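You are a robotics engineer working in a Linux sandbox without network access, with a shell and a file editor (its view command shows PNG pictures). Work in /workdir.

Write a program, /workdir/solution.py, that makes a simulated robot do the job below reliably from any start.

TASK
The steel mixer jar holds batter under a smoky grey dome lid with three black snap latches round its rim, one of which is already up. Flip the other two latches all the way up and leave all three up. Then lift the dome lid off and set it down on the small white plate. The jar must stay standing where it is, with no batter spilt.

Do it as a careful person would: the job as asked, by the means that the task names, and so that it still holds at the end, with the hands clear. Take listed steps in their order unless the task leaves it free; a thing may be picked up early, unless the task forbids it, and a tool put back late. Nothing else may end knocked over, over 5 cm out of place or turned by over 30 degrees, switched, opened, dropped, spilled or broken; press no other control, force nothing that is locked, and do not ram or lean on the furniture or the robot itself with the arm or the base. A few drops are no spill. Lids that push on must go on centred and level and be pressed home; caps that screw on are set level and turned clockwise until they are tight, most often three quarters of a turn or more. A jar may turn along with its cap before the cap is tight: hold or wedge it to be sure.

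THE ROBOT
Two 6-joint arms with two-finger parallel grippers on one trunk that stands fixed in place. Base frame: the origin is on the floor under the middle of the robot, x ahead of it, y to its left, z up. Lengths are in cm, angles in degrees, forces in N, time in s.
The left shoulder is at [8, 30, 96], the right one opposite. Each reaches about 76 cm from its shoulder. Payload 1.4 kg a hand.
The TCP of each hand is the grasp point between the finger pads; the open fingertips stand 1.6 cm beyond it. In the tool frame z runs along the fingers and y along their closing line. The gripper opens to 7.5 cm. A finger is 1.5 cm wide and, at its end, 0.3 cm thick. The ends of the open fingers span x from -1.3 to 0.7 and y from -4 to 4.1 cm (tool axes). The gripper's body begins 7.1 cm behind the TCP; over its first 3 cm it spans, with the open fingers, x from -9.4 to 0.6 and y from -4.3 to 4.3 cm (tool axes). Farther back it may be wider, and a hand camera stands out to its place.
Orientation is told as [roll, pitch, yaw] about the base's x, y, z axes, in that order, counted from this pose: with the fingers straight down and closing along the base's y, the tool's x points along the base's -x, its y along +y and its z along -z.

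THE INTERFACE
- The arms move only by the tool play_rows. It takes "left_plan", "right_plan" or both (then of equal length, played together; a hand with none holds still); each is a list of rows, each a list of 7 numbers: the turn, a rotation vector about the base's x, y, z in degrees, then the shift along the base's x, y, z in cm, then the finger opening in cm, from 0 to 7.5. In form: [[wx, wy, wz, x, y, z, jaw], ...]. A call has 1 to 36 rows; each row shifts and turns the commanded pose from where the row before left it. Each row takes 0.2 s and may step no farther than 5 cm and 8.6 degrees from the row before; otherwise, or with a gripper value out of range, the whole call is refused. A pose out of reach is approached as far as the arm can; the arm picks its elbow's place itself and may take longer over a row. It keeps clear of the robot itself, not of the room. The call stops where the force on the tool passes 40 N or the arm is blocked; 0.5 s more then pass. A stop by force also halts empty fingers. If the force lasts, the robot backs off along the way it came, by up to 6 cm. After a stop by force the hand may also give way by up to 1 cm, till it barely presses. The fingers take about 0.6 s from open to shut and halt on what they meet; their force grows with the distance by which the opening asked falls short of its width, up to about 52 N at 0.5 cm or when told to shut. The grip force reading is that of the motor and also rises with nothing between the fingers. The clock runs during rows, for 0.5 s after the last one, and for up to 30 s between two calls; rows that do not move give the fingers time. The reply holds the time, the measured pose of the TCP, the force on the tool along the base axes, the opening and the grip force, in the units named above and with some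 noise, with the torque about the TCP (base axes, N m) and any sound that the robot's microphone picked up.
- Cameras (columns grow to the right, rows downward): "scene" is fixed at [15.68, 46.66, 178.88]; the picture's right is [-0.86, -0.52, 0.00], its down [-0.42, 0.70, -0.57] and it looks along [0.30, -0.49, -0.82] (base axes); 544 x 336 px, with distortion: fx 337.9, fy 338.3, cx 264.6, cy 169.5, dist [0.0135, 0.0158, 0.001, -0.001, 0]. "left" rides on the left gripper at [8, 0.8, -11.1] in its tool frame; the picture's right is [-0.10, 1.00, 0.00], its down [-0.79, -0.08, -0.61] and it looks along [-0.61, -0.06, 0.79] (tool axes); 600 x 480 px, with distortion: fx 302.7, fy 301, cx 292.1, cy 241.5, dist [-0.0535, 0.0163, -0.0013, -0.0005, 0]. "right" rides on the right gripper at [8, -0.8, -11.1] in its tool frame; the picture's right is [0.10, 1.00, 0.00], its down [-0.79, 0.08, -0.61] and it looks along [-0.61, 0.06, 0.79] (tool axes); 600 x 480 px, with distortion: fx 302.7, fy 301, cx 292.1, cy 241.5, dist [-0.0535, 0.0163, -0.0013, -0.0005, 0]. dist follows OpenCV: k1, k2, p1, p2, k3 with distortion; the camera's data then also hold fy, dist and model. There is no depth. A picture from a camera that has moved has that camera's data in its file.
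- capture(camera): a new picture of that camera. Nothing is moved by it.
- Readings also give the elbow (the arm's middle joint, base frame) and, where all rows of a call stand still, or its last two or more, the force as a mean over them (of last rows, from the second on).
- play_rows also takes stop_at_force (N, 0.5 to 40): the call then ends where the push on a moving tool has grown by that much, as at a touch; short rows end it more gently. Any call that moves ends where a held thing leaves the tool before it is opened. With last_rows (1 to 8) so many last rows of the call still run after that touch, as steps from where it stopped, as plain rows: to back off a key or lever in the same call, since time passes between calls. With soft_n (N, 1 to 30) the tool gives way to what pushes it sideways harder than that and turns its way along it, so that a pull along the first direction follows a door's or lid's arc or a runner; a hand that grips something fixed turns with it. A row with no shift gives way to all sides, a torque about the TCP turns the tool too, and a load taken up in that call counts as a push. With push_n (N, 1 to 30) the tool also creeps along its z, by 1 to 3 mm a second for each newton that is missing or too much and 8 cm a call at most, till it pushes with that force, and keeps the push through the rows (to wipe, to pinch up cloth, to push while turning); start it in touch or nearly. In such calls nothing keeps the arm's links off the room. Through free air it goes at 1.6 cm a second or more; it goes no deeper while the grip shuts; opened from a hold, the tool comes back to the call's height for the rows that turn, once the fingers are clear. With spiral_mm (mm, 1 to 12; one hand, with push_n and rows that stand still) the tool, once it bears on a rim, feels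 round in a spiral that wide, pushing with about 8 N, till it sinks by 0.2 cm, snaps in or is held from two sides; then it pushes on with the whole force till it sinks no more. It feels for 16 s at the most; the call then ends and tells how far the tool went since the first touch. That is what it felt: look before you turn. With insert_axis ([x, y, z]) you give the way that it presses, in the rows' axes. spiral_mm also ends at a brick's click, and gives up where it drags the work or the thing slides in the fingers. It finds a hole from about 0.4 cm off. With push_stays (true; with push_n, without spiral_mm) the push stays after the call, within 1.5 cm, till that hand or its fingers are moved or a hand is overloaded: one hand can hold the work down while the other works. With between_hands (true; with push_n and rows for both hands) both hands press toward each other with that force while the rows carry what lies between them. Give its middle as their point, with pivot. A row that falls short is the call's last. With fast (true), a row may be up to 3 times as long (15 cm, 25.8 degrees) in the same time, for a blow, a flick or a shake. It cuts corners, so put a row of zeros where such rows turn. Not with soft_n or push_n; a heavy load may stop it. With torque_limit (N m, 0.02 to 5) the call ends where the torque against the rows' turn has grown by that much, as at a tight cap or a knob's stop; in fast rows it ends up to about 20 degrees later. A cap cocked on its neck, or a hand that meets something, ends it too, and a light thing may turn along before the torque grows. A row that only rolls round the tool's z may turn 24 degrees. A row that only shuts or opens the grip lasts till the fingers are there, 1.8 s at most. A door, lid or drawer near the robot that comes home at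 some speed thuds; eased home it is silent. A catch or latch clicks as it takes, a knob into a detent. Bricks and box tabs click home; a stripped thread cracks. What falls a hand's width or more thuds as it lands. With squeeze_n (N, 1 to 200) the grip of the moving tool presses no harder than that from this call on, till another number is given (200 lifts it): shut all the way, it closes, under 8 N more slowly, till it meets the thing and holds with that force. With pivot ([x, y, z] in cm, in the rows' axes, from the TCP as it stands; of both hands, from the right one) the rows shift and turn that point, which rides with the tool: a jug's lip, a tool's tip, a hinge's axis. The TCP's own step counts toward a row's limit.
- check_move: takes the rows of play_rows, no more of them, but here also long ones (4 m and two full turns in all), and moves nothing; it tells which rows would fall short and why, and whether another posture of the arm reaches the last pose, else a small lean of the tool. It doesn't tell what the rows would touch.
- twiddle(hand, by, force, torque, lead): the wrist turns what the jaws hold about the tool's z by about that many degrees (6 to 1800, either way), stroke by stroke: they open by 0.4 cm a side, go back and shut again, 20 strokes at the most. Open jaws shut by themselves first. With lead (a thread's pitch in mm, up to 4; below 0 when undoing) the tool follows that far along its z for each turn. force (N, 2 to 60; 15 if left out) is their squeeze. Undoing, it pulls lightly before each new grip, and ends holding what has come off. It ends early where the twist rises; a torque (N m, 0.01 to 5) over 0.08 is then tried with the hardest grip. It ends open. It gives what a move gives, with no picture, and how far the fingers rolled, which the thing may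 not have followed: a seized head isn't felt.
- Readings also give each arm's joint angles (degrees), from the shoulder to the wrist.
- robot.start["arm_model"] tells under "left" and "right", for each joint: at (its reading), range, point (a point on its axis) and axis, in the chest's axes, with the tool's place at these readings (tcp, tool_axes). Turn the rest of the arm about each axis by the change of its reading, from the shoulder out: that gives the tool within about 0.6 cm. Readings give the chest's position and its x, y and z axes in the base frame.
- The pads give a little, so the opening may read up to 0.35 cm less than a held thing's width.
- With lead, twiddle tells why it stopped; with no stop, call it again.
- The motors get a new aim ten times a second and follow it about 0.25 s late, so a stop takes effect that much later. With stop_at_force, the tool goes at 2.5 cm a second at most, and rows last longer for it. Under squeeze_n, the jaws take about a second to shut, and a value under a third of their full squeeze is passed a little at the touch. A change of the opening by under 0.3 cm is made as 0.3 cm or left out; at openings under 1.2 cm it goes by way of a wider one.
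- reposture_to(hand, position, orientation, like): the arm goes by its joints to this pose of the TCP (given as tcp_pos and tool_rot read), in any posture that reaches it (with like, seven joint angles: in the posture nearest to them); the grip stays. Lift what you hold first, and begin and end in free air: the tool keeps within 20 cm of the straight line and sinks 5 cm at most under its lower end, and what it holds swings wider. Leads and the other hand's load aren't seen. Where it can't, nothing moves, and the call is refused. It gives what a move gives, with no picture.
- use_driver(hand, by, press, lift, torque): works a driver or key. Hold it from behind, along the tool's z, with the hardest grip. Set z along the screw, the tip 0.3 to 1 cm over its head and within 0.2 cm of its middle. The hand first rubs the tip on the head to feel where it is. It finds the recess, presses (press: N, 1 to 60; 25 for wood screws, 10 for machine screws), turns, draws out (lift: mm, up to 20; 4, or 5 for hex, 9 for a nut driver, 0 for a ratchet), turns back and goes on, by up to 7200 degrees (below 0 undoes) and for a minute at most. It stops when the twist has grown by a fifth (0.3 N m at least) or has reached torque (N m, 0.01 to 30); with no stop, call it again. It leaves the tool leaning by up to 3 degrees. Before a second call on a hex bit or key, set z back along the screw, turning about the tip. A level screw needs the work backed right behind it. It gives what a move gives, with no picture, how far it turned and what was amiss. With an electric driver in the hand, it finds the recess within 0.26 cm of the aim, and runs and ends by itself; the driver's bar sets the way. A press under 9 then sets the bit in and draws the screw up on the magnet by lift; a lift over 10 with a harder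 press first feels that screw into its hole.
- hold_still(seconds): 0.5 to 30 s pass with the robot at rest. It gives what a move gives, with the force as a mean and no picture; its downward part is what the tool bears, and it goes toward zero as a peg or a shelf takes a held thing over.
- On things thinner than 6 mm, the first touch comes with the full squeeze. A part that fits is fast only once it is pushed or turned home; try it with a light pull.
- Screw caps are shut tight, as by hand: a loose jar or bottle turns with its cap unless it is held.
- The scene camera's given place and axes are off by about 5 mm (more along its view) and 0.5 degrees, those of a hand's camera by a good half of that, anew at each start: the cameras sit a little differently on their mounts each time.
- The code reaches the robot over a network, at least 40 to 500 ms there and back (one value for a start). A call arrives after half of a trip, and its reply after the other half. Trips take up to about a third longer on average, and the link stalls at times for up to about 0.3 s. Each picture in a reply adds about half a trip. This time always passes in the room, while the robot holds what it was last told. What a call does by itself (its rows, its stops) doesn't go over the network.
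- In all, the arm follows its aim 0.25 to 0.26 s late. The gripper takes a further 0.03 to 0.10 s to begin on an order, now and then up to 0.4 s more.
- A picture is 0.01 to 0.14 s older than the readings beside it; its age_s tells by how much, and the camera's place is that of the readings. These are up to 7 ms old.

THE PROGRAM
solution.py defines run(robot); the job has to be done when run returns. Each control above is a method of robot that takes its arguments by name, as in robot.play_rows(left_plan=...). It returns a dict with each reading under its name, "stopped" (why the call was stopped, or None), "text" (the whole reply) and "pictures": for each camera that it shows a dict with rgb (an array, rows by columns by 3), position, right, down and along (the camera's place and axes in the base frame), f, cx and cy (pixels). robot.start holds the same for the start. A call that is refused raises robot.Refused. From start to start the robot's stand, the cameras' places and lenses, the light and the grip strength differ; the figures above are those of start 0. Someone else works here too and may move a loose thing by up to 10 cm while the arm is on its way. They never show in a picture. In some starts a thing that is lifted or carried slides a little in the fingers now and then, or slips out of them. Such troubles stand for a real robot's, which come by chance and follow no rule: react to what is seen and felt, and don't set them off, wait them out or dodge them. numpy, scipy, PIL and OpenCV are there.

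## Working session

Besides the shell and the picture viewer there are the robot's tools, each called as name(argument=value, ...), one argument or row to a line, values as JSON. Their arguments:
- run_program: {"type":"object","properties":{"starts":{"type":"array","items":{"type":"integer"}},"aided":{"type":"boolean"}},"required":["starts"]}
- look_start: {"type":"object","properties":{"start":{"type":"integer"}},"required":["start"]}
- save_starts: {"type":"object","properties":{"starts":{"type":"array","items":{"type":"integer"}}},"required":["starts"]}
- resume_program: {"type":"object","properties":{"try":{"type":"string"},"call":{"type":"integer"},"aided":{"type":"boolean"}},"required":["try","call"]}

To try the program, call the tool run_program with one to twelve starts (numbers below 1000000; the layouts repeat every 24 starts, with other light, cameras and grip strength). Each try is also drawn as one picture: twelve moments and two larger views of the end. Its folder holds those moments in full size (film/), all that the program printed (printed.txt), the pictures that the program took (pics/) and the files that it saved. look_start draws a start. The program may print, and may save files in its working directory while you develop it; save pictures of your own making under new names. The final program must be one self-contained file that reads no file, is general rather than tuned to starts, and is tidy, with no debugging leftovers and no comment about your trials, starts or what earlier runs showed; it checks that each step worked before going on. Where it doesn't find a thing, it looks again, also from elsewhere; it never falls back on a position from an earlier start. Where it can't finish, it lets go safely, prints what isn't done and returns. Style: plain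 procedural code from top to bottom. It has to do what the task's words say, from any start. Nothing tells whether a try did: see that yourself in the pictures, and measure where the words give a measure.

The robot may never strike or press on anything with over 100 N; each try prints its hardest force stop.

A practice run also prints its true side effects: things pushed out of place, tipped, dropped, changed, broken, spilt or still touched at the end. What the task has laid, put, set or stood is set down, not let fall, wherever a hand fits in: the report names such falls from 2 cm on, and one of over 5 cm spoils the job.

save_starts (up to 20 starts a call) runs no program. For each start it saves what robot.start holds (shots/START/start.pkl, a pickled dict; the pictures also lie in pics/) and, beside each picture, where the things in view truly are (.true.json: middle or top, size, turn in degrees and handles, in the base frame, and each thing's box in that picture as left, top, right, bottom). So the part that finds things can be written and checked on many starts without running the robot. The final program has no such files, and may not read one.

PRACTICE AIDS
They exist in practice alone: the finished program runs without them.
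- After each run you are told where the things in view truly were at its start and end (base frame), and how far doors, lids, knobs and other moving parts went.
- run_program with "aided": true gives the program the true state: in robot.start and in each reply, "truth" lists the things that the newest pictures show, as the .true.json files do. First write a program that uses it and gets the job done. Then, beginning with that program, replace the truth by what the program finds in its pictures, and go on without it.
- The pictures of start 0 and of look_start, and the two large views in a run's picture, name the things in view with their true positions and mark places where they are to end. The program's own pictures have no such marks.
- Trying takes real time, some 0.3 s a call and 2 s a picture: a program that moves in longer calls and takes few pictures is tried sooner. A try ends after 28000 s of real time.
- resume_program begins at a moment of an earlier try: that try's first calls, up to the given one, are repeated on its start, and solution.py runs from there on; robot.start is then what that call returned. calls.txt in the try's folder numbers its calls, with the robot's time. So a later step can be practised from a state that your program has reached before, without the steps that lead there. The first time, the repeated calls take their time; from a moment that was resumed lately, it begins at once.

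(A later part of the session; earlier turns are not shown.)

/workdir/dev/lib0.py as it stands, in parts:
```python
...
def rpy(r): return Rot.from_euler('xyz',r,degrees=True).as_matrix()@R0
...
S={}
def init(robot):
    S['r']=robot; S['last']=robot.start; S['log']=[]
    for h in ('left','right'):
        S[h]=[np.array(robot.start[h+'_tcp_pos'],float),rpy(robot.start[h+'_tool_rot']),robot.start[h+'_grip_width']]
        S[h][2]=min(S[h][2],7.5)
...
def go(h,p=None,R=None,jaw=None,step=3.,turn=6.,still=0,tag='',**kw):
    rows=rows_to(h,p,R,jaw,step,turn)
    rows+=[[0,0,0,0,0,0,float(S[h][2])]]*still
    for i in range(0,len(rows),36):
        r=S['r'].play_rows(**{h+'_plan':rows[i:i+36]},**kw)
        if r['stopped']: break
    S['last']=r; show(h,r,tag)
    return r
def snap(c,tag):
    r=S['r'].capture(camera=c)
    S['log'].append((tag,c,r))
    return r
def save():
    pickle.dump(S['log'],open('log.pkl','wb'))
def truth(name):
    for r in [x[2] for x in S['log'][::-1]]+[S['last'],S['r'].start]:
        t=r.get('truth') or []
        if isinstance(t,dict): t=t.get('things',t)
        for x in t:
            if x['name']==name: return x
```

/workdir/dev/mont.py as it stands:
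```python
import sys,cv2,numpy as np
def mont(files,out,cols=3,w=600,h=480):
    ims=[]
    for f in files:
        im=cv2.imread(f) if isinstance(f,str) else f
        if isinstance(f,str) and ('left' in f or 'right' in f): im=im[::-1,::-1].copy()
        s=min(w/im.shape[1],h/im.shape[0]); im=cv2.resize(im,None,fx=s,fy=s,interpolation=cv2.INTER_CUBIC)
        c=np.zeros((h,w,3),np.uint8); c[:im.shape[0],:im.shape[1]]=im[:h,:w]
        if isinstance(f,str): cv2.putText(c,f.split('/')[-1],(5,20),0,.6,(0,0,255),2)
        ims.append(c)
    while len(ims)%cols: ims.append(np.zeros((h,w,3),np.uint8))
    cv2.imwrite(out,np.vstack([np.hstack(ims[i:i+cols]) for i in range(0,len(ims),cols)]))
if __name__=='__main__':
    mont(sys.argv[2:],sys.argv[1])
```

View /workdir/pics/a.png

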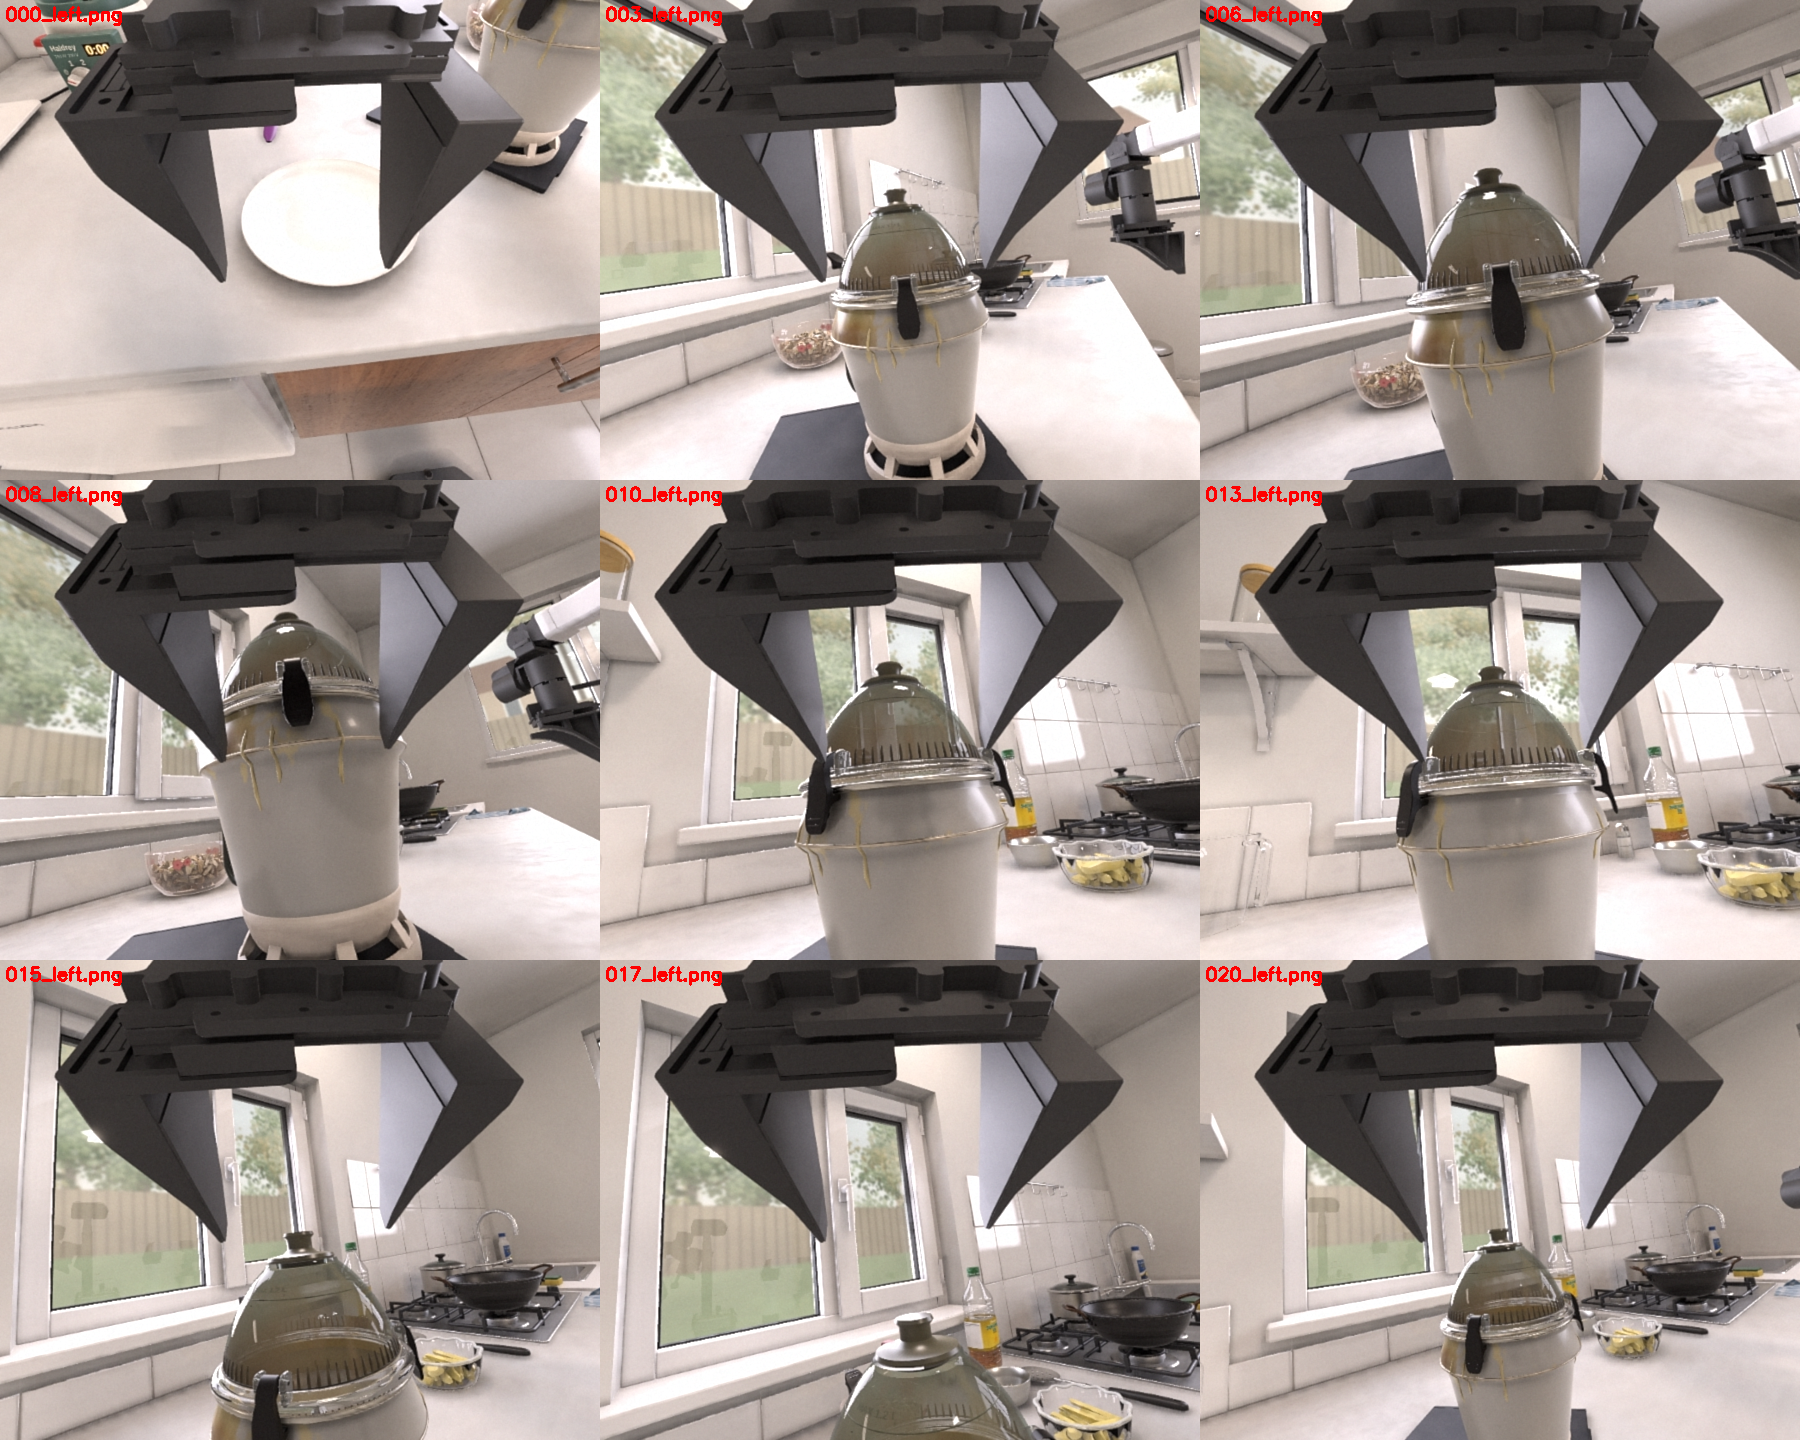

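```bash
cd /workdir; python3 -c "
import cv2,numpy as np
def c(f,x,y,w,h,s):
    im=cv2.imread('runs/003_start2/pics/'+f)[::-1,::-1]
    return cv2.resize(im[y:y+h,x:x+w].copy(),None,fx=s,fy=s,interpolation=cv2.INTER_CUBIC)
a=[c('013_left.png',350,255,100,120,5),c('013_left.png',170,265,100,120,5),c('006_left.png',255,245,100,120,5)]
b=[c('017_left.png',262,335,100,120,5),c('015_left.png',220,360,100,120,5),c('008_left.png',245,160,100,120,5)]
cv2.imwrite('pics/a.png',np.vstack([np.hstack(a),np.hstack(b)]))
"; python3 dev/mont.py pics/b.png runs/003_start2/pics/02[468]_right.png runs/003_start2/pics/031_right.png runs/003_start2/pics/018_scene.png runs/003_start2/pics/032_scene.png
```

```text
(no output)
```

View /workdir/pics/a.png

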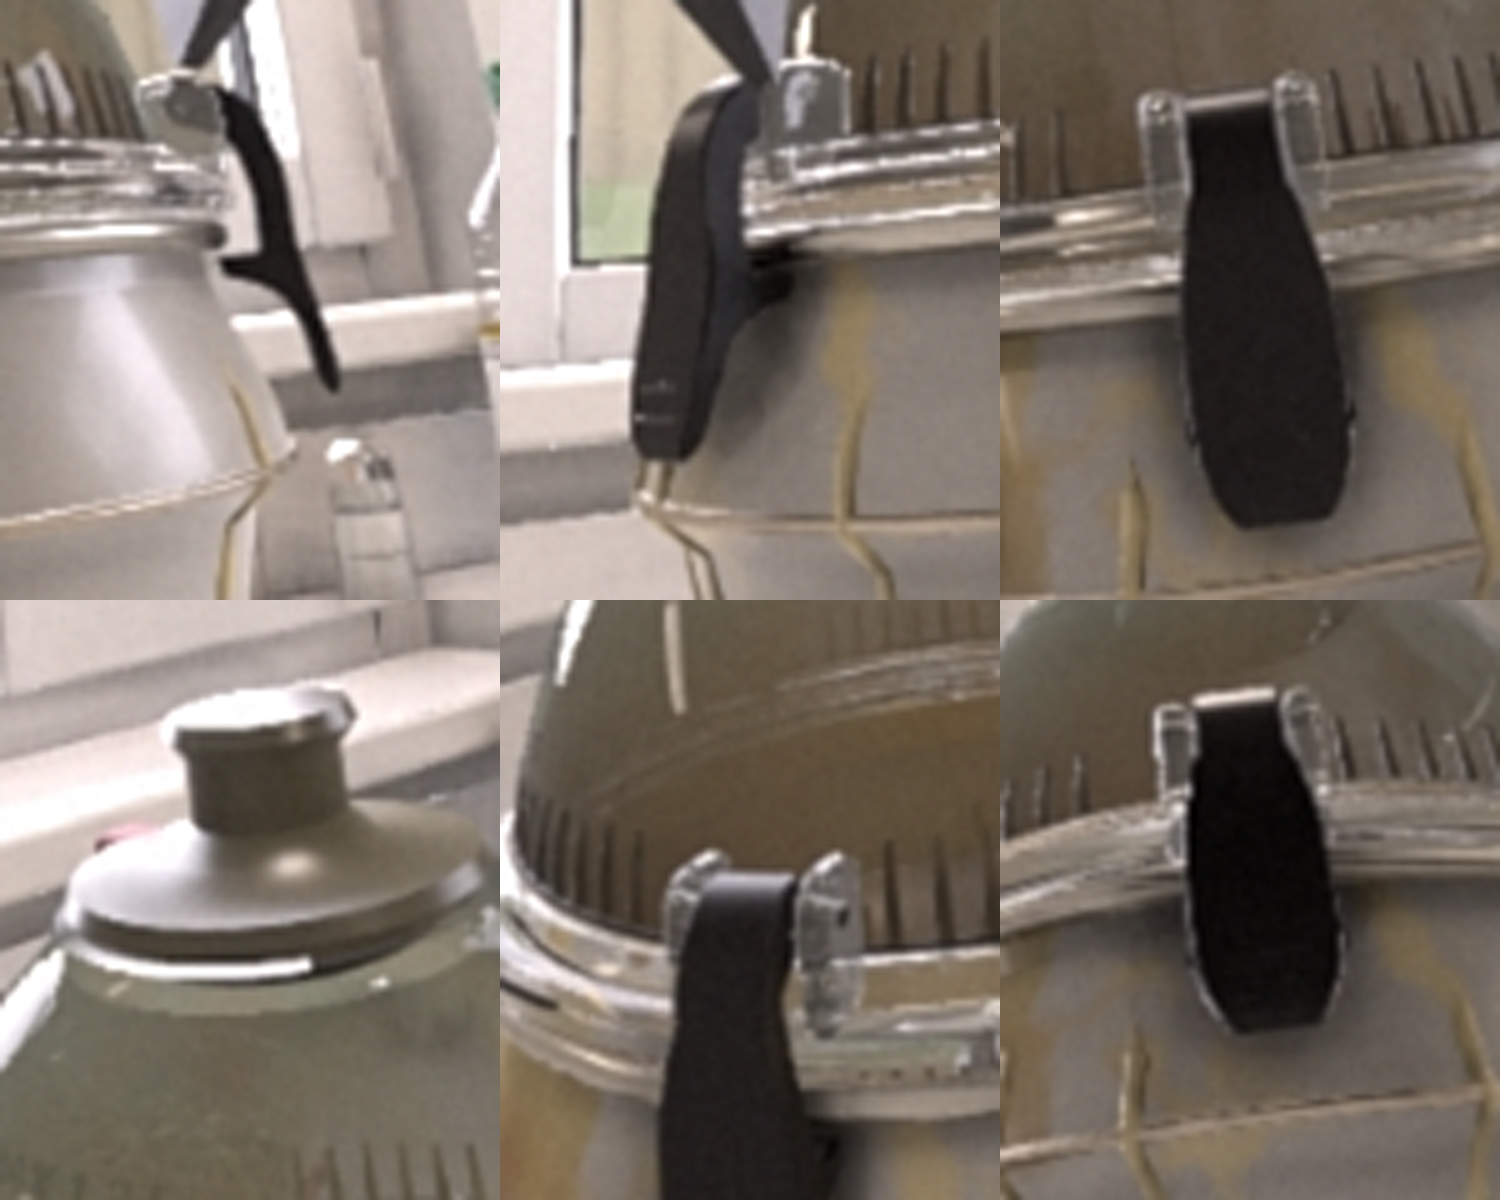

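View /workdir/pics/b.png

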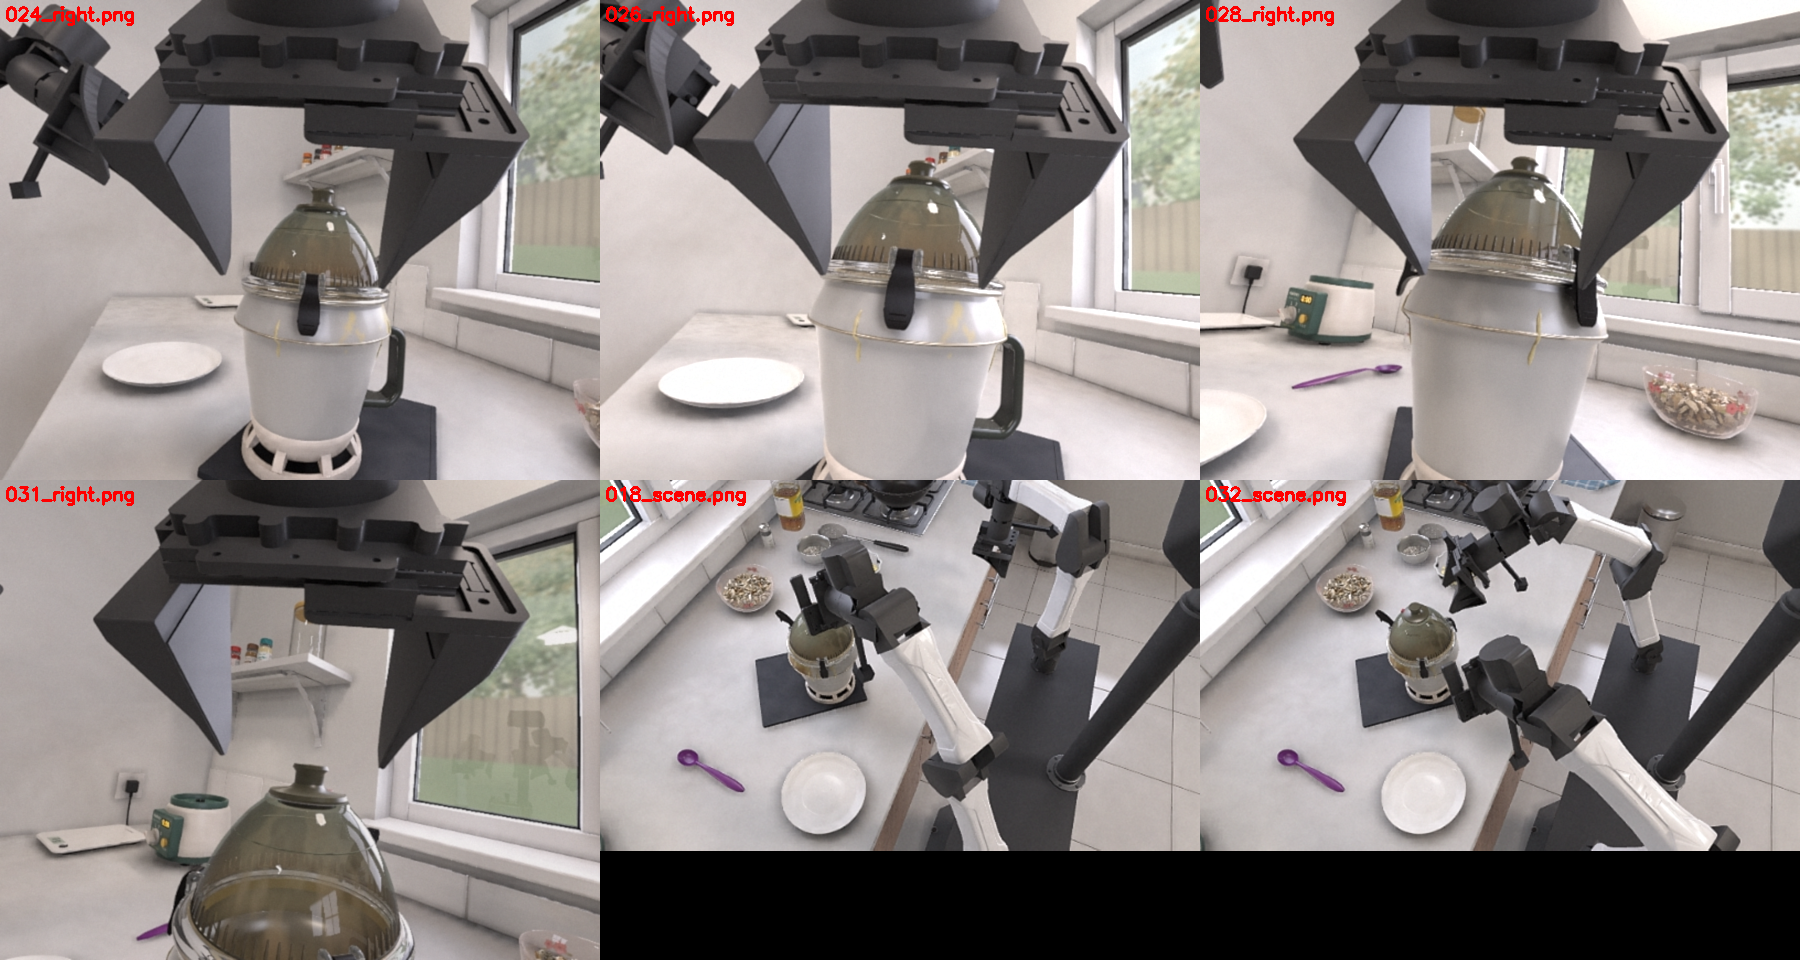

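```bash
cd /workdir/dev; cat > e2.py <<'E'
def run(robot):
    init(robot)
    go('left',[32,28,112],rpy([0,-30,-20]))
    go('right',[32,-30,112],rpy([0,-30,20]))
    go('left',[38,8,112],rpy([0,-75,0]),jaw=3)
    go('right',[38,-3,114],rpy([0,-60,75]),still=2)
    snap('right','side'); snap('left','j3')
    go('right',[40,0,116],rpy([0,-60,75]),still=2)
    snap('right','side')
    go('left',jaw=0,still=4); snap('left','j0')
    snap('right','side')
    go('left',jaw=1.6,still=4); snap('left','j0')
    go('left',jaw=5,still=4); snap('left','j0')
    snap('scene','s')
    save()
E
cat lib0.py e2.py > ../solution.py
```

```text
(no output)
```

run_program(
  starts=[0],
  aided=true,
)

```text
start 0: the program ran to its end; ended at 17 s after 16 calls; force stops 0; side effects: none; picture: runs/004_start0/film.png
truly, at the start (base frame, cm): back lid clamp middle [56.7, -5.9, 107.8], turned to -0.0 degrees (shut 0.0, open 115.0); right lid clamp middle [56.8, 8.0, 107.8], turned to -0.0 degrees (shut 0.0, open 115.0); mixer jar middle [62.4, 0.7, 99.4], turned -13.0 degrees; side plate middle [49.0, 27.0, 91.0], turned -90.0 degrees; right pot cupboard door middle [38.9, -32.4, 51.0], turned to 0.0 degrees (shut 0.0, open 108.0); potato stick middle [69.0, -37.5, 93.3], turned 58.0 degrees; potato stick middle [71.1, -40.5, 92.9], turned -2.0 degrees; potato stick middle [70.6, -42.3, 92.2], turned -17.0 degrees; potato stick middle [71.9, -38.3, 92.3], turned -23.0 degrees; left pot cupboard door middle [38.9, 12.4, 51.0], turned to 0.0 degrees (shut 0.0, open 108.0); scalloped glass bowl middle [72.0, -39.5, 92.6], turned -90.0 degrees; potato stick middle [71.7, -43.5, 92.5], turned -5.0 degrees; potato stick middle [73.9, -36.1, 92.1], turned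 -26.0 degrees; potato stick middle [74.1, -38.2, 92.3], turned -21.0 degrees
truly, at the end (base frame, cm): back lid clamp middle [56.7, -5.9, 107.8], turned to -0.0 degrees (shut 0.0, open 115.0); right lid clamp middle [56.8, 8.0, 107.8], turned to -0.0 degrees (shut 0.0, open 115.0); mixer jar middle [62.4, 0.7, 99.4], turned -13.0 degrees; lid stopper middle [61.3, 0.9, 117.1], turned -13.0 degrees; dome lid middle [61.0, 1.0, 111.7], turned -13.0 degrees; side plate middle [49.0, 27.0, 91.0], turned -90.0 degrees; front lid clamp middle [69.6, 0.9, 111.3], turned to 114.8 degrees (shut 0.0, open 115.0); black board middle [67.0, 1.9, 90.4], turned -50.0 degrees
truly, parts that move: back lid clamp turns from 0 (shut) to 115 (open) degrees: -0 at the start, -0 to -0 on the way, -0 at the end; right lid clamp turns from 0 (shut) to 115 (open) degrees: -0 at the start, -0 to -0 on the way, -0 at the end; right pot cupboard door turns from 0 (shut) to 108 (open) degrees: 0 at the start, 0 to 0 on the way, 0 at the end; left pot cupboard door turns from 0 (shut) to 108 (open) degrees: 0 at the start, 0 to 0 on the way, 0 at the end; front lid clamp turns from 0 (shut) to 115 (open) degrees: 114.8 at the start, 114.8 to 114.8 on the way, 114.8 at the end
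 left t 2.2 cmd [ 32.  28. 112.] [ -0. -30. -20.] got [31.97, 28.21, 111.6] [0.3, -29.3, -19.5] F [-1.6, 2.3, -4.9] w 7.51 0.0 q [1.1, -11.5, 0.0, 84.5, 78.9, 81.4, -16.1]  []
 right t 4.3 cmd [ 32. -30. 112.] [  0. -30.  20.] got [32.0, -30.02, 111.82] [-0.2, -29.6, 20.0] F [-0.4, 0.5, -3.9] w 7.51 0.1 q [-3.8, -11.1, 0.0, 83.6, 80.0, 78.7, -20.9]  []
 left t 6.8 cmd [ 38.   8. 112.] [  0. -75.   0.] got [38.09, 8.03, 112.3] [-0.9, -75.0, 1.0] F [2.0, -2.6, 3.6] w 2.96 0.0 q [52.0, -13.2, 0.0, 112.1, 14.7, 139.6, 18.6]  []
 right t 9.9 cmd [ 38.  -3. 114.] [ -0. -60.  75.] got [37.85, -3.38, 113.87] [0.9, -59.5, 73.6] F [-1.7, -1.7, -1.4] w 7.51 0.0 q [27.5, 2.2, 0.0, 81.8, 46.9, 50.8, -28.1]  []
 right t 11.5 cmd [ 40.   0. 116.] [ -0. -60.  75.] got [39.73, -0.1, 116.18] [-0.6, -60.6, 75.8] F [-3.1, -3.2, -4.3] w 7.51 0.1 q [30.5, 10.6, 0.0, 67.8, 50.0, 52.3, -26.1]  []
 left t 13.3 cmd [ 38.   8. 112.] [  0. -75.   0.] got [38.08, 7.99, 112.21] [-0.8, -74.9, 0.9] F [0.3, -0.8, 2.0] w 0.0 39.7 q [52.1, -13.1, 0.0, 112.3, 14.5, 139.7, 18.7]  []
 left t 15.3 cmd [ 38.   8. 112.] [  0. -75.   0.] got [38.08, 7.98, 112.19] [-0.8, -74.9, 0.8] F [0.6, -0.5, 1.9] w 1.59 0.1 q [52.1, -13.1, 0.0, 112.3, 14.5, 139.7, 18.7]  []
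 left t 17.2 cmd [ 38.   8. 112.] [  0. -75.   0.] got [38.09, 7.99, 112.19] [-0.8, -74.9, 0.9] F [-0.1, -0.5, 0.6] w 5.0 0.0 q [52.0, -13.1, 0.0, 112.3, 14.5, 139.6, 18.7]  []
```

```bash
cd /workdir; python3 dev/mont.py pics/b.png $(ls runs/004_start0/pics/*.png | grep -v 000_)
```

```text
(no output)
```

View /workdir/pics/b.png

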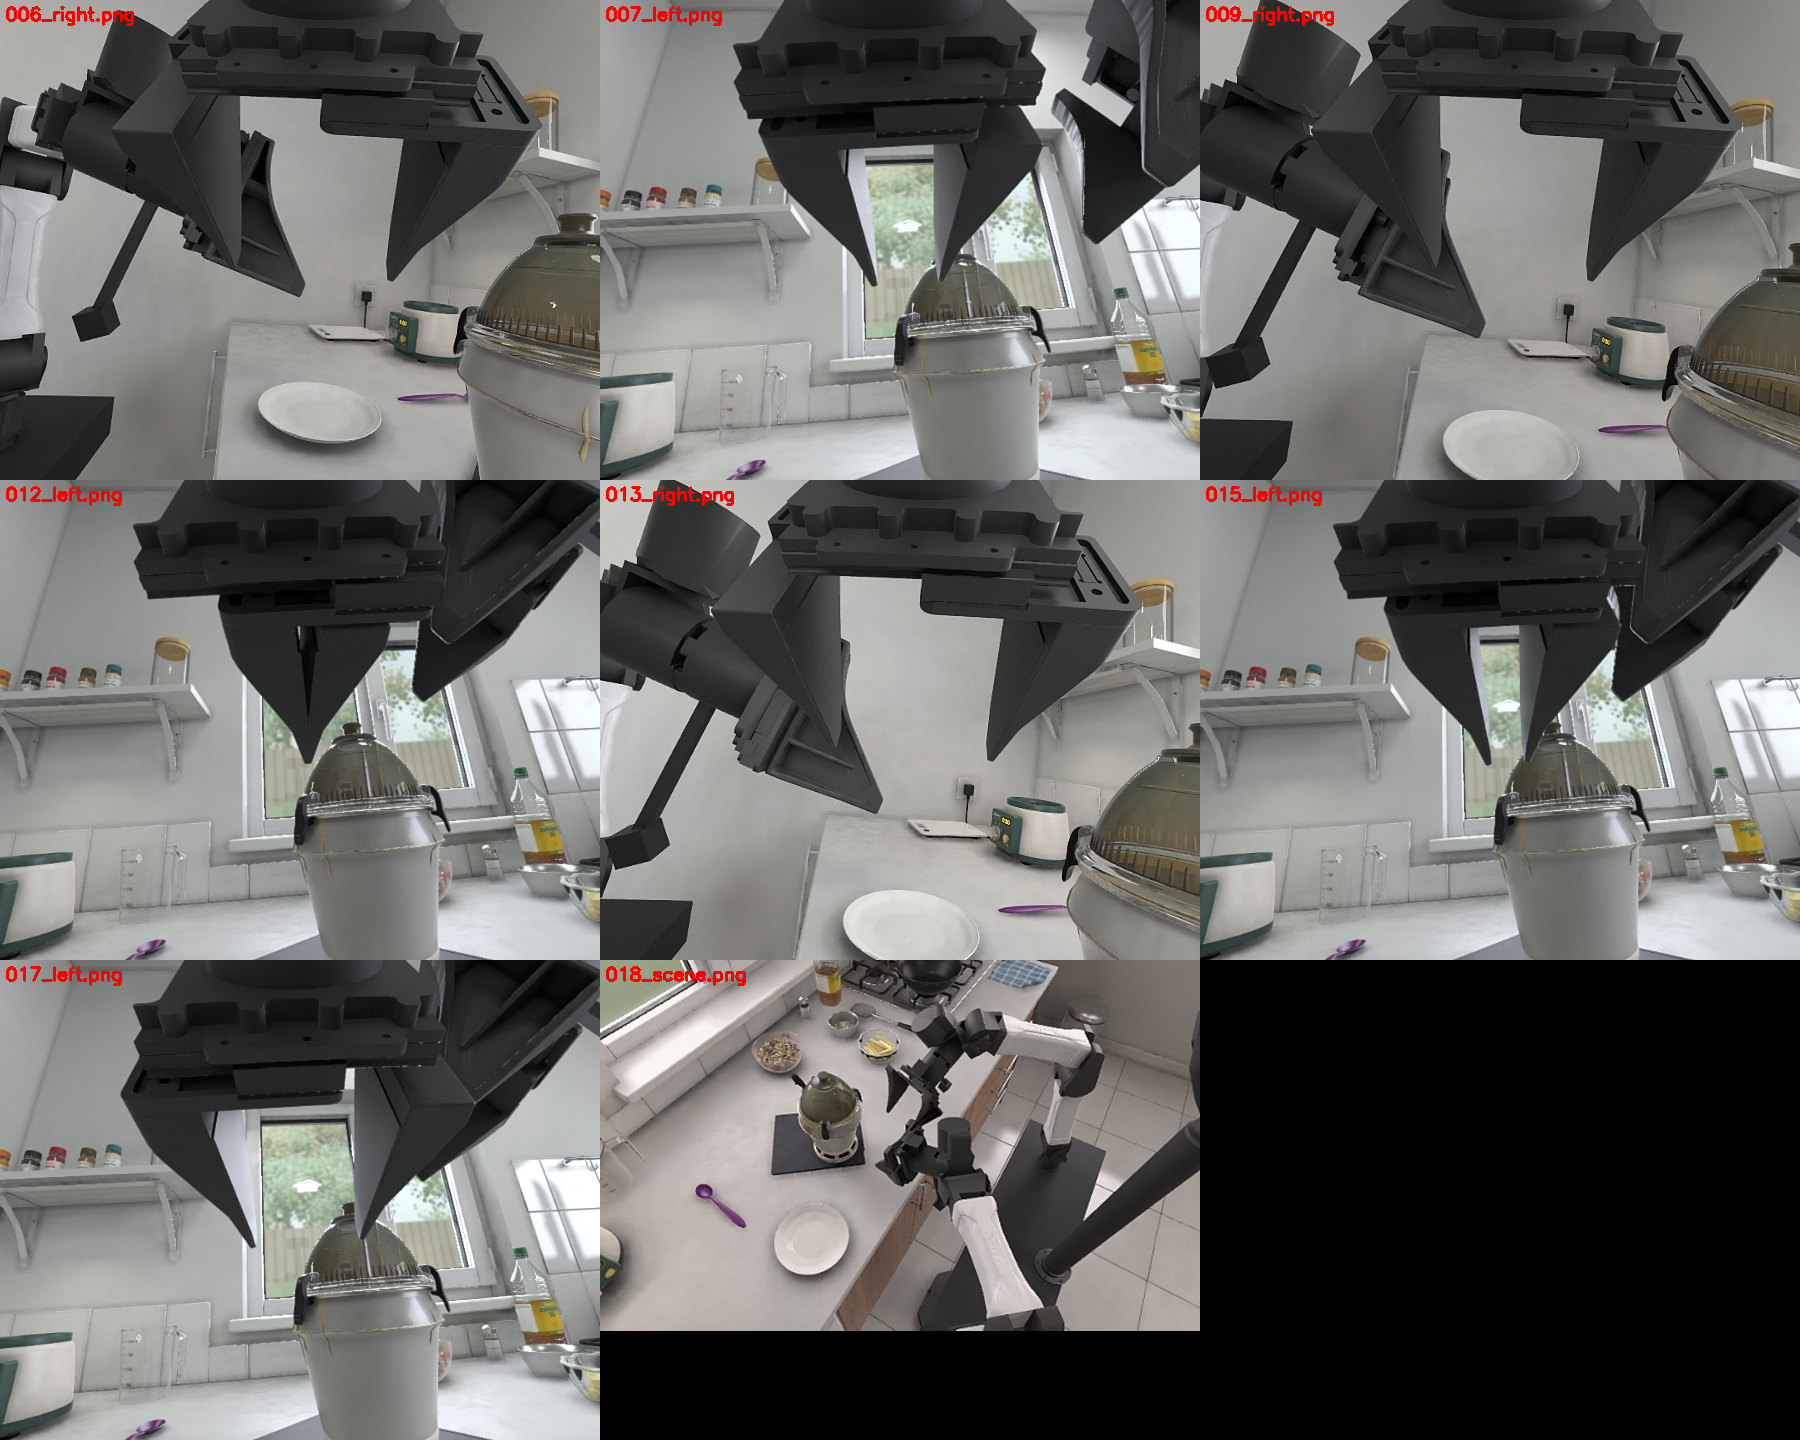

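```bash
cd /workdir/dev; cat >> lib0.py <<'E'
def pose(h):
    r=S['last']; return np.array(r[h+'_tcp_pos'],float),rpy(r[h+'_tool_rot'])
def settle(h,p,R,n=3,tol=0.12,**kw):
    go(h,p,R,still=1,**kw)
    for i in range(n):
        e=p-pose(h)[0]
        if np.linalg.norm(e)<tol: break
        go(h,S[h][0]+e*0.8,still=1,tag='  fix')
def report(tag):
    snap('scene',tag)
    for n in ['right lid clamp','back lid clamp','front lid clamp','mixer jar','dome lid','lid stopper']:
        x=truth(n)
        if x: print('   ',tag,n,x['centre'],x.get('now'),x.get('yaw'),x.get('tilt'))
E
cat > e3.py <<'E'
def run(robot):
    init(robot)
    Z=np.array([0,0,1.])
    go('left',[32,28,110],rpy([0,-30,-20]))
    go('right',[32,-30,110],rpy([0,-30,20]))
    go('right',[42,-6,109],rpy([0,-62,40]))
    h='left'
    L=truth('right lid clamp'); piv=np.array(L['pivot']); ax=np.array(L['axis']); u=np.cross(Z,ax); u/=np.linalg.norm(u)
    az=np.degrees(np.arctan2(-u[1],-u[0])); print(u,az)
    G=np.array([-0.1,0,0.8])
    def at(a,pitch,out=0):
        t=np.radians(22+a); R=rpy([0,pitch,az])
        return piv+4.0*(u*np.sin(t)-Z*np.cos(t))+u*out-R@G,R
    settle(h,*at(0,-80,5),jaw=3.5); snap(h,'pre')
    settle(h,*at(0,-80,0),step=1); snap(h,'in'); snap('right','in')
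    go(h,jaw=0,still=3,squeeze_n=15); snap(h,'grip'); snap('right','grip'); report('grip')
    off=S[h][0]-at(0,-80)[0]
    for a in [10,20,30,45,60,80,100,115]:
        p,R=at(a,-80+25*a/115)
        go(h,p+off,R,step=.4,tag=f'a{a}'); snap('right','a'); report(f'a{a}')
    snap(h,'up')
    go(h,jaw=3.5,still=2)
    go(h,S[h][0]+u*5); snap(h,'out'); report('end')
    save()
E
cat lib0.py e3.py > ../solution.py
```

```text
(no output)
```

run_program(
  starts=[2],
  aided=true,
)

```text
start 2: the program ran to its end; ended at 32 s after 43 calls; force stops 0; side effects: none; picture: runs/005_start2/film.png
truly, at the start (base frame, cm): back lid clamp middle [51.7, -5.9, 107.8], turned to -0.0 degrees (shut 0.0, open 115.0); right lid clamp middle [51.8, 8.0, 107.8], turned to -0.0 degrees (shut 0.0, open 115.0); mixer jar middle [57.4, 0.7, 99.4], turned -13.0 degrees; side plate middle [44.0, 27.0, 91.0], turned -90.0 degrees; dome lid middle [56.0, 1.0, 111.7], turned -13.0 degrees; lid stopper middle [56.3, 0.9, 117.1], turned -13.0 degrees; potato stick middle [64.0, -37.5, 93.3], turned 58.0 degrees; purple spoon middle [69.9, 32.2, 90.7], turned -6.0 degrees; potato stick middle [65.6, -42.3, 92.2], turned -17.0 degrees; potato stick middle [66.1, -40.5, 92.9], turned -2.0 degrees; black board middle [62.0, 1.9, 90.4], turned -50.0 degrees; potato stick middle [66.7, -43.5, 92.5], turned -5.0 degrees; potato stick middle [66.9, -39.2, 92.1], turned -20.0 degrees
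truly, at the end (base frame, cm): back lid clamp middle [51.4, -5.4, 107.8], turned to -0.0 degrees (shut 0.0, open 115.0); right lid clamp middle [50.6, 9.6, 109.7], turned to 67.6 degrees (shut 0.0, open 115.0); mixer jar middle [57.0, 1.4, 99.4], turned -11.0 degrees; dome lid middle [55.6, 1.6, 111.7], turned -11.0 degrees; lid stopper middle [55.8, 1.6, 117.1], turned -11.0 degrees; front lid clamp middle [64.2, 1.8, 111.2], turned to 113.6 degrees (shut 0.0, open 115.0); side plate middle [44.0, 27.0, 91.0], turned -90.0 degrees; black board middle [62.0, 1.9, 90.4], turned -50.0 degrees; purple spoon middle [69.9, 32.2, 90.7], turned -6.0 degrees; potato stick middle [64.0, -37.5, 93.3], turned 58.0 degrees; potato stick middle [67.6, -36.8, 92.0], turned -22.0 degrees; potato stick middle [68.9, -36.1, 92.1], turned -26.0 degrees; potato stick middle [66.9, -38.3, 92.3], turned -23.0 degrees; potato stick middle [66.9, -39.2, 92.1], turned -20.0 degrees; potato stick middle [66.1, -40.5, 92.9], turned -2.0 degrees; scalloped glass bowl middle [67.0, -39.5, 92.6], turned -90.0 degrees
truly, parts that move: back lid clamp turns from 0 (shut) to 115 (open) degrees: -0 at the start, -0 to 0.7 on the way, -0 at the end; right lid clamp turns from 0 (shut) to 115 (open) degrees: -0 at the start, -0 to 70.6 on the way, 67.6 at the end; front lid clamp turns from 0 (shut) to 115 (open) degrees: 114.8 at the start, 113.6 to 114.8 on the way, 113.6 at the end
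.8] 0.6 None None
    a60 front lid clamp [63.9, 1.9, 112.3] 114.6 None None
    a60 mixer jar [57.0, 1.4, 99.4] None -11.0 0
    a60 dome lid [55.3, 1.4, 112.5] None -9.0 7
    a60 lid stopper [55.4, 0.7, 118.0] None -9.0 7
a80 left t 25.5 cmd [ 50.15  11.21 110.93] [ -0.   -62.61 -59.33] got [49.81, 11.51, 110.17] [-3.5, -61.3, -56.2] F [-5.5, 2.0, -3.8] w 1.54 11.1 q [11.3, 13.3, 0.0, 78.9, 37.5, 48.6, -26.9]  []
    a80 right lid clamp [50.7, 9.4, 110.3] 39.8 None None
    a80 back lid clamp [51.5, -5.2, 107.8] 0.2 None None
    a80 front lid clamp [64.2, 1.5, 112.1] 114.6 None None
    a80 mixer jar [57.0, 1.4, 99.4] None -11.0 0
    a80 dome lid [55.6, 1.4, 112.4] None -11.0 6
    a80 lid stopper [55.8, 0.7, 117.8] None -11.0 6
a100 left t 27.2 cmd [ 50.42  10.74 112.28] [  0.   -58.26 -59.33] got [49.79, 11.54, 111.37] [-3.3, -56.1, -55.6] F [-10.6, 2.1, -8.0] w 1.54 10.9 q [12.7, 17.7, 0.0, 66.8, 50.0, 52.6, -28.6]  []
    a100 right lid clamp [50.8, 9.5, 110.9] 56.6 None None
    a100 back lid clamp [51.5, -5.2, 107.8] 0.2 None None
    a100 front lid clamp [64.3, 1.4, 112.1] 114.5 None None
    a100 mixer jar [57.0, 1.4, 99.4] None -11.0 0
    a100 dome lid [55.7, 1.3, 112.4] None -12.0 6
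    a100 lid stopper [55.8, 0.7, 117.9] None -12.0 6
a115 left t 28.7 cmd [ 50.77  10.15 113.12] [  0.   -55.   -59.33] got [49.82, 11.31, 112.36] [-3.0, -52.4, -55.5] F [-9.7, 4.6, -6.6] w 1.54 10.9 q [13.9, 22.6, 0.0, 55.1, 59.8, 55.6, -29.4]  []
    a115 right lid clamp [50.8, 9.4, 111.5] 70.6 None None
    a115 back lid clamp [51.5, -5.3, 107.8] 0.1 None None
    a115 front lid clamp [64.4, 1.3, 112.1] 114.5 None None
    a115 mixer jar [57.0, 1.4, 99.4] None -11.0 0
    a115 dome lid [55.7, 1.2, 112.5] None -12.0 6
    a115 lid stopper [55.9, 0.6, 117.9] None -12.0 6
 left t 30.5 cmd [ 50.77  10.15 113.12] [  0.   -55.   -59.33] got [50.45, 10.45, 113.01] [-0.6, -54.4, -58.4] F [-3.7, 1.9, -3.0] w 3.53 0.2 q [14.6, 23.0, 0.0, 54.4, 57.7, 55.3, -29.4]  []
 left t 31.5 cmd [ 48.22  14.45 113.12] [  0.   -55.   -59.33] got [48.51, 14.36, 113.0] [0.5, -55.1, -59.3] F [6.8, -0.7, 3.7] w 3.53 0.0 q [9.5, 15.5, 0.0, 64.7, 56.7, 51.7, -33.9]  []
    end right lid clamp [50.6, 9.6, 109.7] 67.6 None None
    end back lid clamp [51.4, -5.4, 107.8] -0.0 None None
    end front lid clamp [64.2, 1.8, 111.2] 113.6 None None
    end mixer jar [57.0, 1.4, 99.4] None -11.0 0
    end dome lid [55.6, 1.6, 111.7] None -11.0 0
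    end lid stopper [55.8, 1.6, 117.1] None -11.0 0
```

```bash
cd /workdir; cut -c1-220 runs/005_start2/printed.txt | grep -v -e stopper -e 'front lid' -e 'back lid'| head -60;  python3 dev/mont.py pics/b.png $(ls runs/005_start2/pics/*.png | grep -v -e 000_ -e scene | head -12)
```

```text
 left t 1.8 cmd [ 32.  28. 110.] [ -0. -30. -20.] got [32.0, 28.13, 109.94] [0.2, -29.5, -19.9] F [1.9, 0.5, 3.3] w 7.49 0.1 q [1.1, -13.4, 0.0, 90.2, 74.9, 81.1, -16.4]  []
 right t 3.9 cmd [ 32. -30. 110.] [  0. -30.  20.] got [31.93, -30.06, 109.57] [0.4, -29.0, 19.4] F [1.6, -1.0, -0.2] w 7.49 0.0 q [-4.1, -12.9, 0.0, 90.5, 75.6, 78.5, -20.8]  []
 right t 6.3 cmd [ 42.  -6. 109.] [ -0. -62.  40.] got [42.07, -6.18, 109.35] [0.0, -62.0, 39.9] F [3.2, 0.5, 2.9] w 7.49 0.2 q [30.8, -6.4, 0.0, 104.9, 19.8, 82.0, -4.3]  []
[-0.51  0.86  0.  ] -59.33107335028507
 left t 9.3 cmd [ 48.57  13.58 106.03] [ -0.   -80.   -59.33] got [48.75, 13.84, 106.54] [2.3, -80.0, -60.8] F [0.2, 0.2, 2.4] w 3.5 0.0 q [4.7, 2.6, 0.0, 116.0, -12.0, 37.4, -13.7]  []
  fix left t 10.3 cmd [ 48.43  13.38 105.63] [ -0.   -80.   -59.33] got [48.51, 13.53, 106.07] [2.2, -80.1, -61.1] F [-0.3, 0.1, 1.7] w 3.5 0.1 q [5.1, 2.6, 0.0, 117.3, -13.4, 37.4, -13.6]  []
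 left t 12.3 cmd [ 51.12   9.28 106.03] [ -0.   -80.   -59.33] got [50.84, 9.42, 105.88] [-2.1, -79.6, -57.3] F [-3.7, 1.8, -1.1] w 3.5 0.2 q [11.0, 9.3, 0.0, 110.2, -14.0, 42.6, -11.2]  []
  fix left t 13.3 cmd [ 51.35   9.17 106.15] [ -0.   -80.   -59.33] got [51.14, 9.37, 106.04] [-1.0, -79.7, -58.3] F [-4.2, 1.8, -1.6] w 3.5 0.1 q [11.0, 9.7, 0.0, 109.5, -14.0, 42.6, -11.2]  []
 left t 16.2 cmd [ 51.35   9.17 106.15] [ -0.   -80.   -59.33] got [51.38, 9.45, 106.19] [1.0, -79.8, -59.8] F [-1.9, 1.6, -0.1] w 1.68 12.1 q [11.0, 9.9, 0.0, 109.1, -13.9, 43.1, -11.3]  []
    grip right lid clamp [51.7, 8.0, 107.8] 0.1 None None
    grip mixer jar [57.4, 0.7, 99.4] None -13.0 0
    grip dome lid [56.0, 1.0, 111.7] None -13.0 0
a10 left t 17.6 cmd [ 51.04   9.7  106.5 ] [  0.   -77.83 -59.33] got [51.4, 9.66, 106.27] [0.9, -78.5, -59.8] F [1.6, -2.3, -1.9] w 1.68 11.9 q [10.8, 9.8, 0.0, 107.6, -10.6, 43.2, -12.6]  []
    a10 right lid clamp [51.7, 8.0, 107.8] 1.0 None None
    a10 mixer jar [57.4, 0.7, 99.4] None -13.0 0
    a10 dome lid [56.0, 1.0, 111.7] None -13.0 0
a20 left t 19.5 cmd [ 50.75  10.18 106.95] [  0.   -75.65 -59.33] got [51.22, 9.92, 106.4] [0.7, -75.9, -59.9] F [3.0, -1.9, -1.7] w 1.54 11.7 q [10.8, 9.7, 0.0, 104.8, -3.9, 43.5, -15.4]  []
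    a20 right lid clamp [51.7, 8.1, 107.8] 1.7 None None
    a20 mixer jar [57.4, 0.7, 99.4] None -12.0 0
    a20 dome lid [56.0, 1.0, 111.7] None -12.0 0
a30 left t 20.8 cmd [ 50.51  10.58 107.49] [  0.   -73.48 -59.33] got [50.9, 10.16, 106.6] [-0.6, -73.7, -58.9] F [2.8, -3.4, -3.3] w 1.54 11.4 q [10.8, 9.5, 0.0, 102.3, 2.2, 43.8, -17.6]  ['heard: pop']
    a30 right lid clamp [51.4, 8.3, 107.9] 2.5 None None
    a30 mixer jar [57.3, 1.0, 99.4] None -11.0 0
    a30 dome lid [55.8, 1.3, 111.7] None -11.0 0
a45 left t 22.3 cmd [ 50.25  11.03 108.44] [ -0.   -70.22 -59.33] got [50.38, 10.6, 107.63] [-1.4, -70.2, -58.3] F [0.8, -2.5, -3.1] w 1.54 10.9 q [10.8, 9.3, 0.0, 96.9, 12.5, 44.8, -20.8]  []
    a45 right lid clamp [50.9, 8.6, 108.7] 4.3 None None
    a45 mixer jar [57.1, 1.3, 99.4] None -10.0 0
    a45 dome lid [55.6, 1.5, 112.1] None -10.0 3
a60 left t 23.8 cmd [ 50.11  11.26 109.49] [  0.   -66.96 -59.33] got [49.88, 11.0, 108.83] [-1.7, -66.8, -58.4] F [-3.5, -0.6, -4.4] w 1.54 11.5 q [11.0, 9.8, 0.0, 90.5, 22.9, 45.9, -23.8]  []
    a60 right lid clamp [50.5, 8.9, 109.7] 12.9 None None
    a60 mixer jar [57.0, 1.4, 99.4] None -11.0 0
    a60 dome lid [55.3, 1.4, 112.5] None -9.0 7
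a80 left t 25.5 cmd [ 50.15  11.21 110.93] [ -0.   -62.61 -59.33] got [49.81, 11.51, 110.17] [-3.5, -61.3, -56.2] F [-5.5, 2.0, -3.8] w 1.54 11.1 q [11.3, 13.3, 0.0, 78.9, 37.5, 48.6, -26.9]  []
    a80 right lid clamp [50.7, 9.4, 110.3] 39.8 None None
    a80 mixer jar [57.0, 1.4, 99.4] None -11.0 0
    a80 dome lid [55.6, 1.4, 112.4] None -11.0 6
a100 left t 27.2 cmd [ 50.42  10.74 112.28] [  0.   -58.26 -59.33] got [49.79, 11.54, 111.37] [-3.3, -56.1, -55.6] F [-10.6, 2.1, -8.0] w 1.54 10.9 q [12.7, 17.7, 0.0, 66.8, 50.0, 52.6, -28.6]  []
    a100 right lid clamp [50.8, 9.5, 110.9] 56.6 None None
    a100 mixer jar [57.0, 1.4, 99.4] None -11.0 0
    a100 dome lid [55.7, 1.3, 112.4] None -12.0 6
a115 left t 28.7 cmd [ 50.77  10.15 113.12] [  0.   -55.   -59.33] got [49.82, 11.31, 112.36] [-3.0, -52.4, -55.5] F [-9.7, 4.6, -6.6] w 1.54 10.9 q [13.9, 22.6, 0.0, 55.1, 59.8, 55.6, -29.4]  []
    a115 right lid clamp [50.8, 9.4, 111.5] 70.6 None None
    a115 mixer jar [57.0, 1.4, 99.4] None -11.0 0
    a115 dome lid [55.7, 1.2, 112.5] None -12.0 6
 left t 30.5 cmd [ 50.77  10.15 113.12] [  0.   -55.   -59.33] got [50.45, 10.45, 113.01] [-0.6, -54.4, -58.4] F [-3.7, 1.9, -3.0] w 3.53 0.2 q [14.6, 23.0, 0.0, 54.4, 57.7, 55.3, -29.4]  []
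 left t 31.5 cmd [ 48.22  14.45 113.12] [  0.   -55.   -59.33] got [48.51, 14.36, 113.0] [0.5, -55.1, -59.3] F [6.8, -0.7, 3.7] w 3.53 0.0 q [9.5, 15.5, 0.0, 64.7, 56.7, 51.7, -33.9]  []
    end right lid clamp [50.6, 9.6, 109.7] 67.6 None None
    end mixer jar [57.0, 1.4, 99.4] None -11.0 0
    end dome lid [55.6, 1.6, 111.7] None -11.0 0
```

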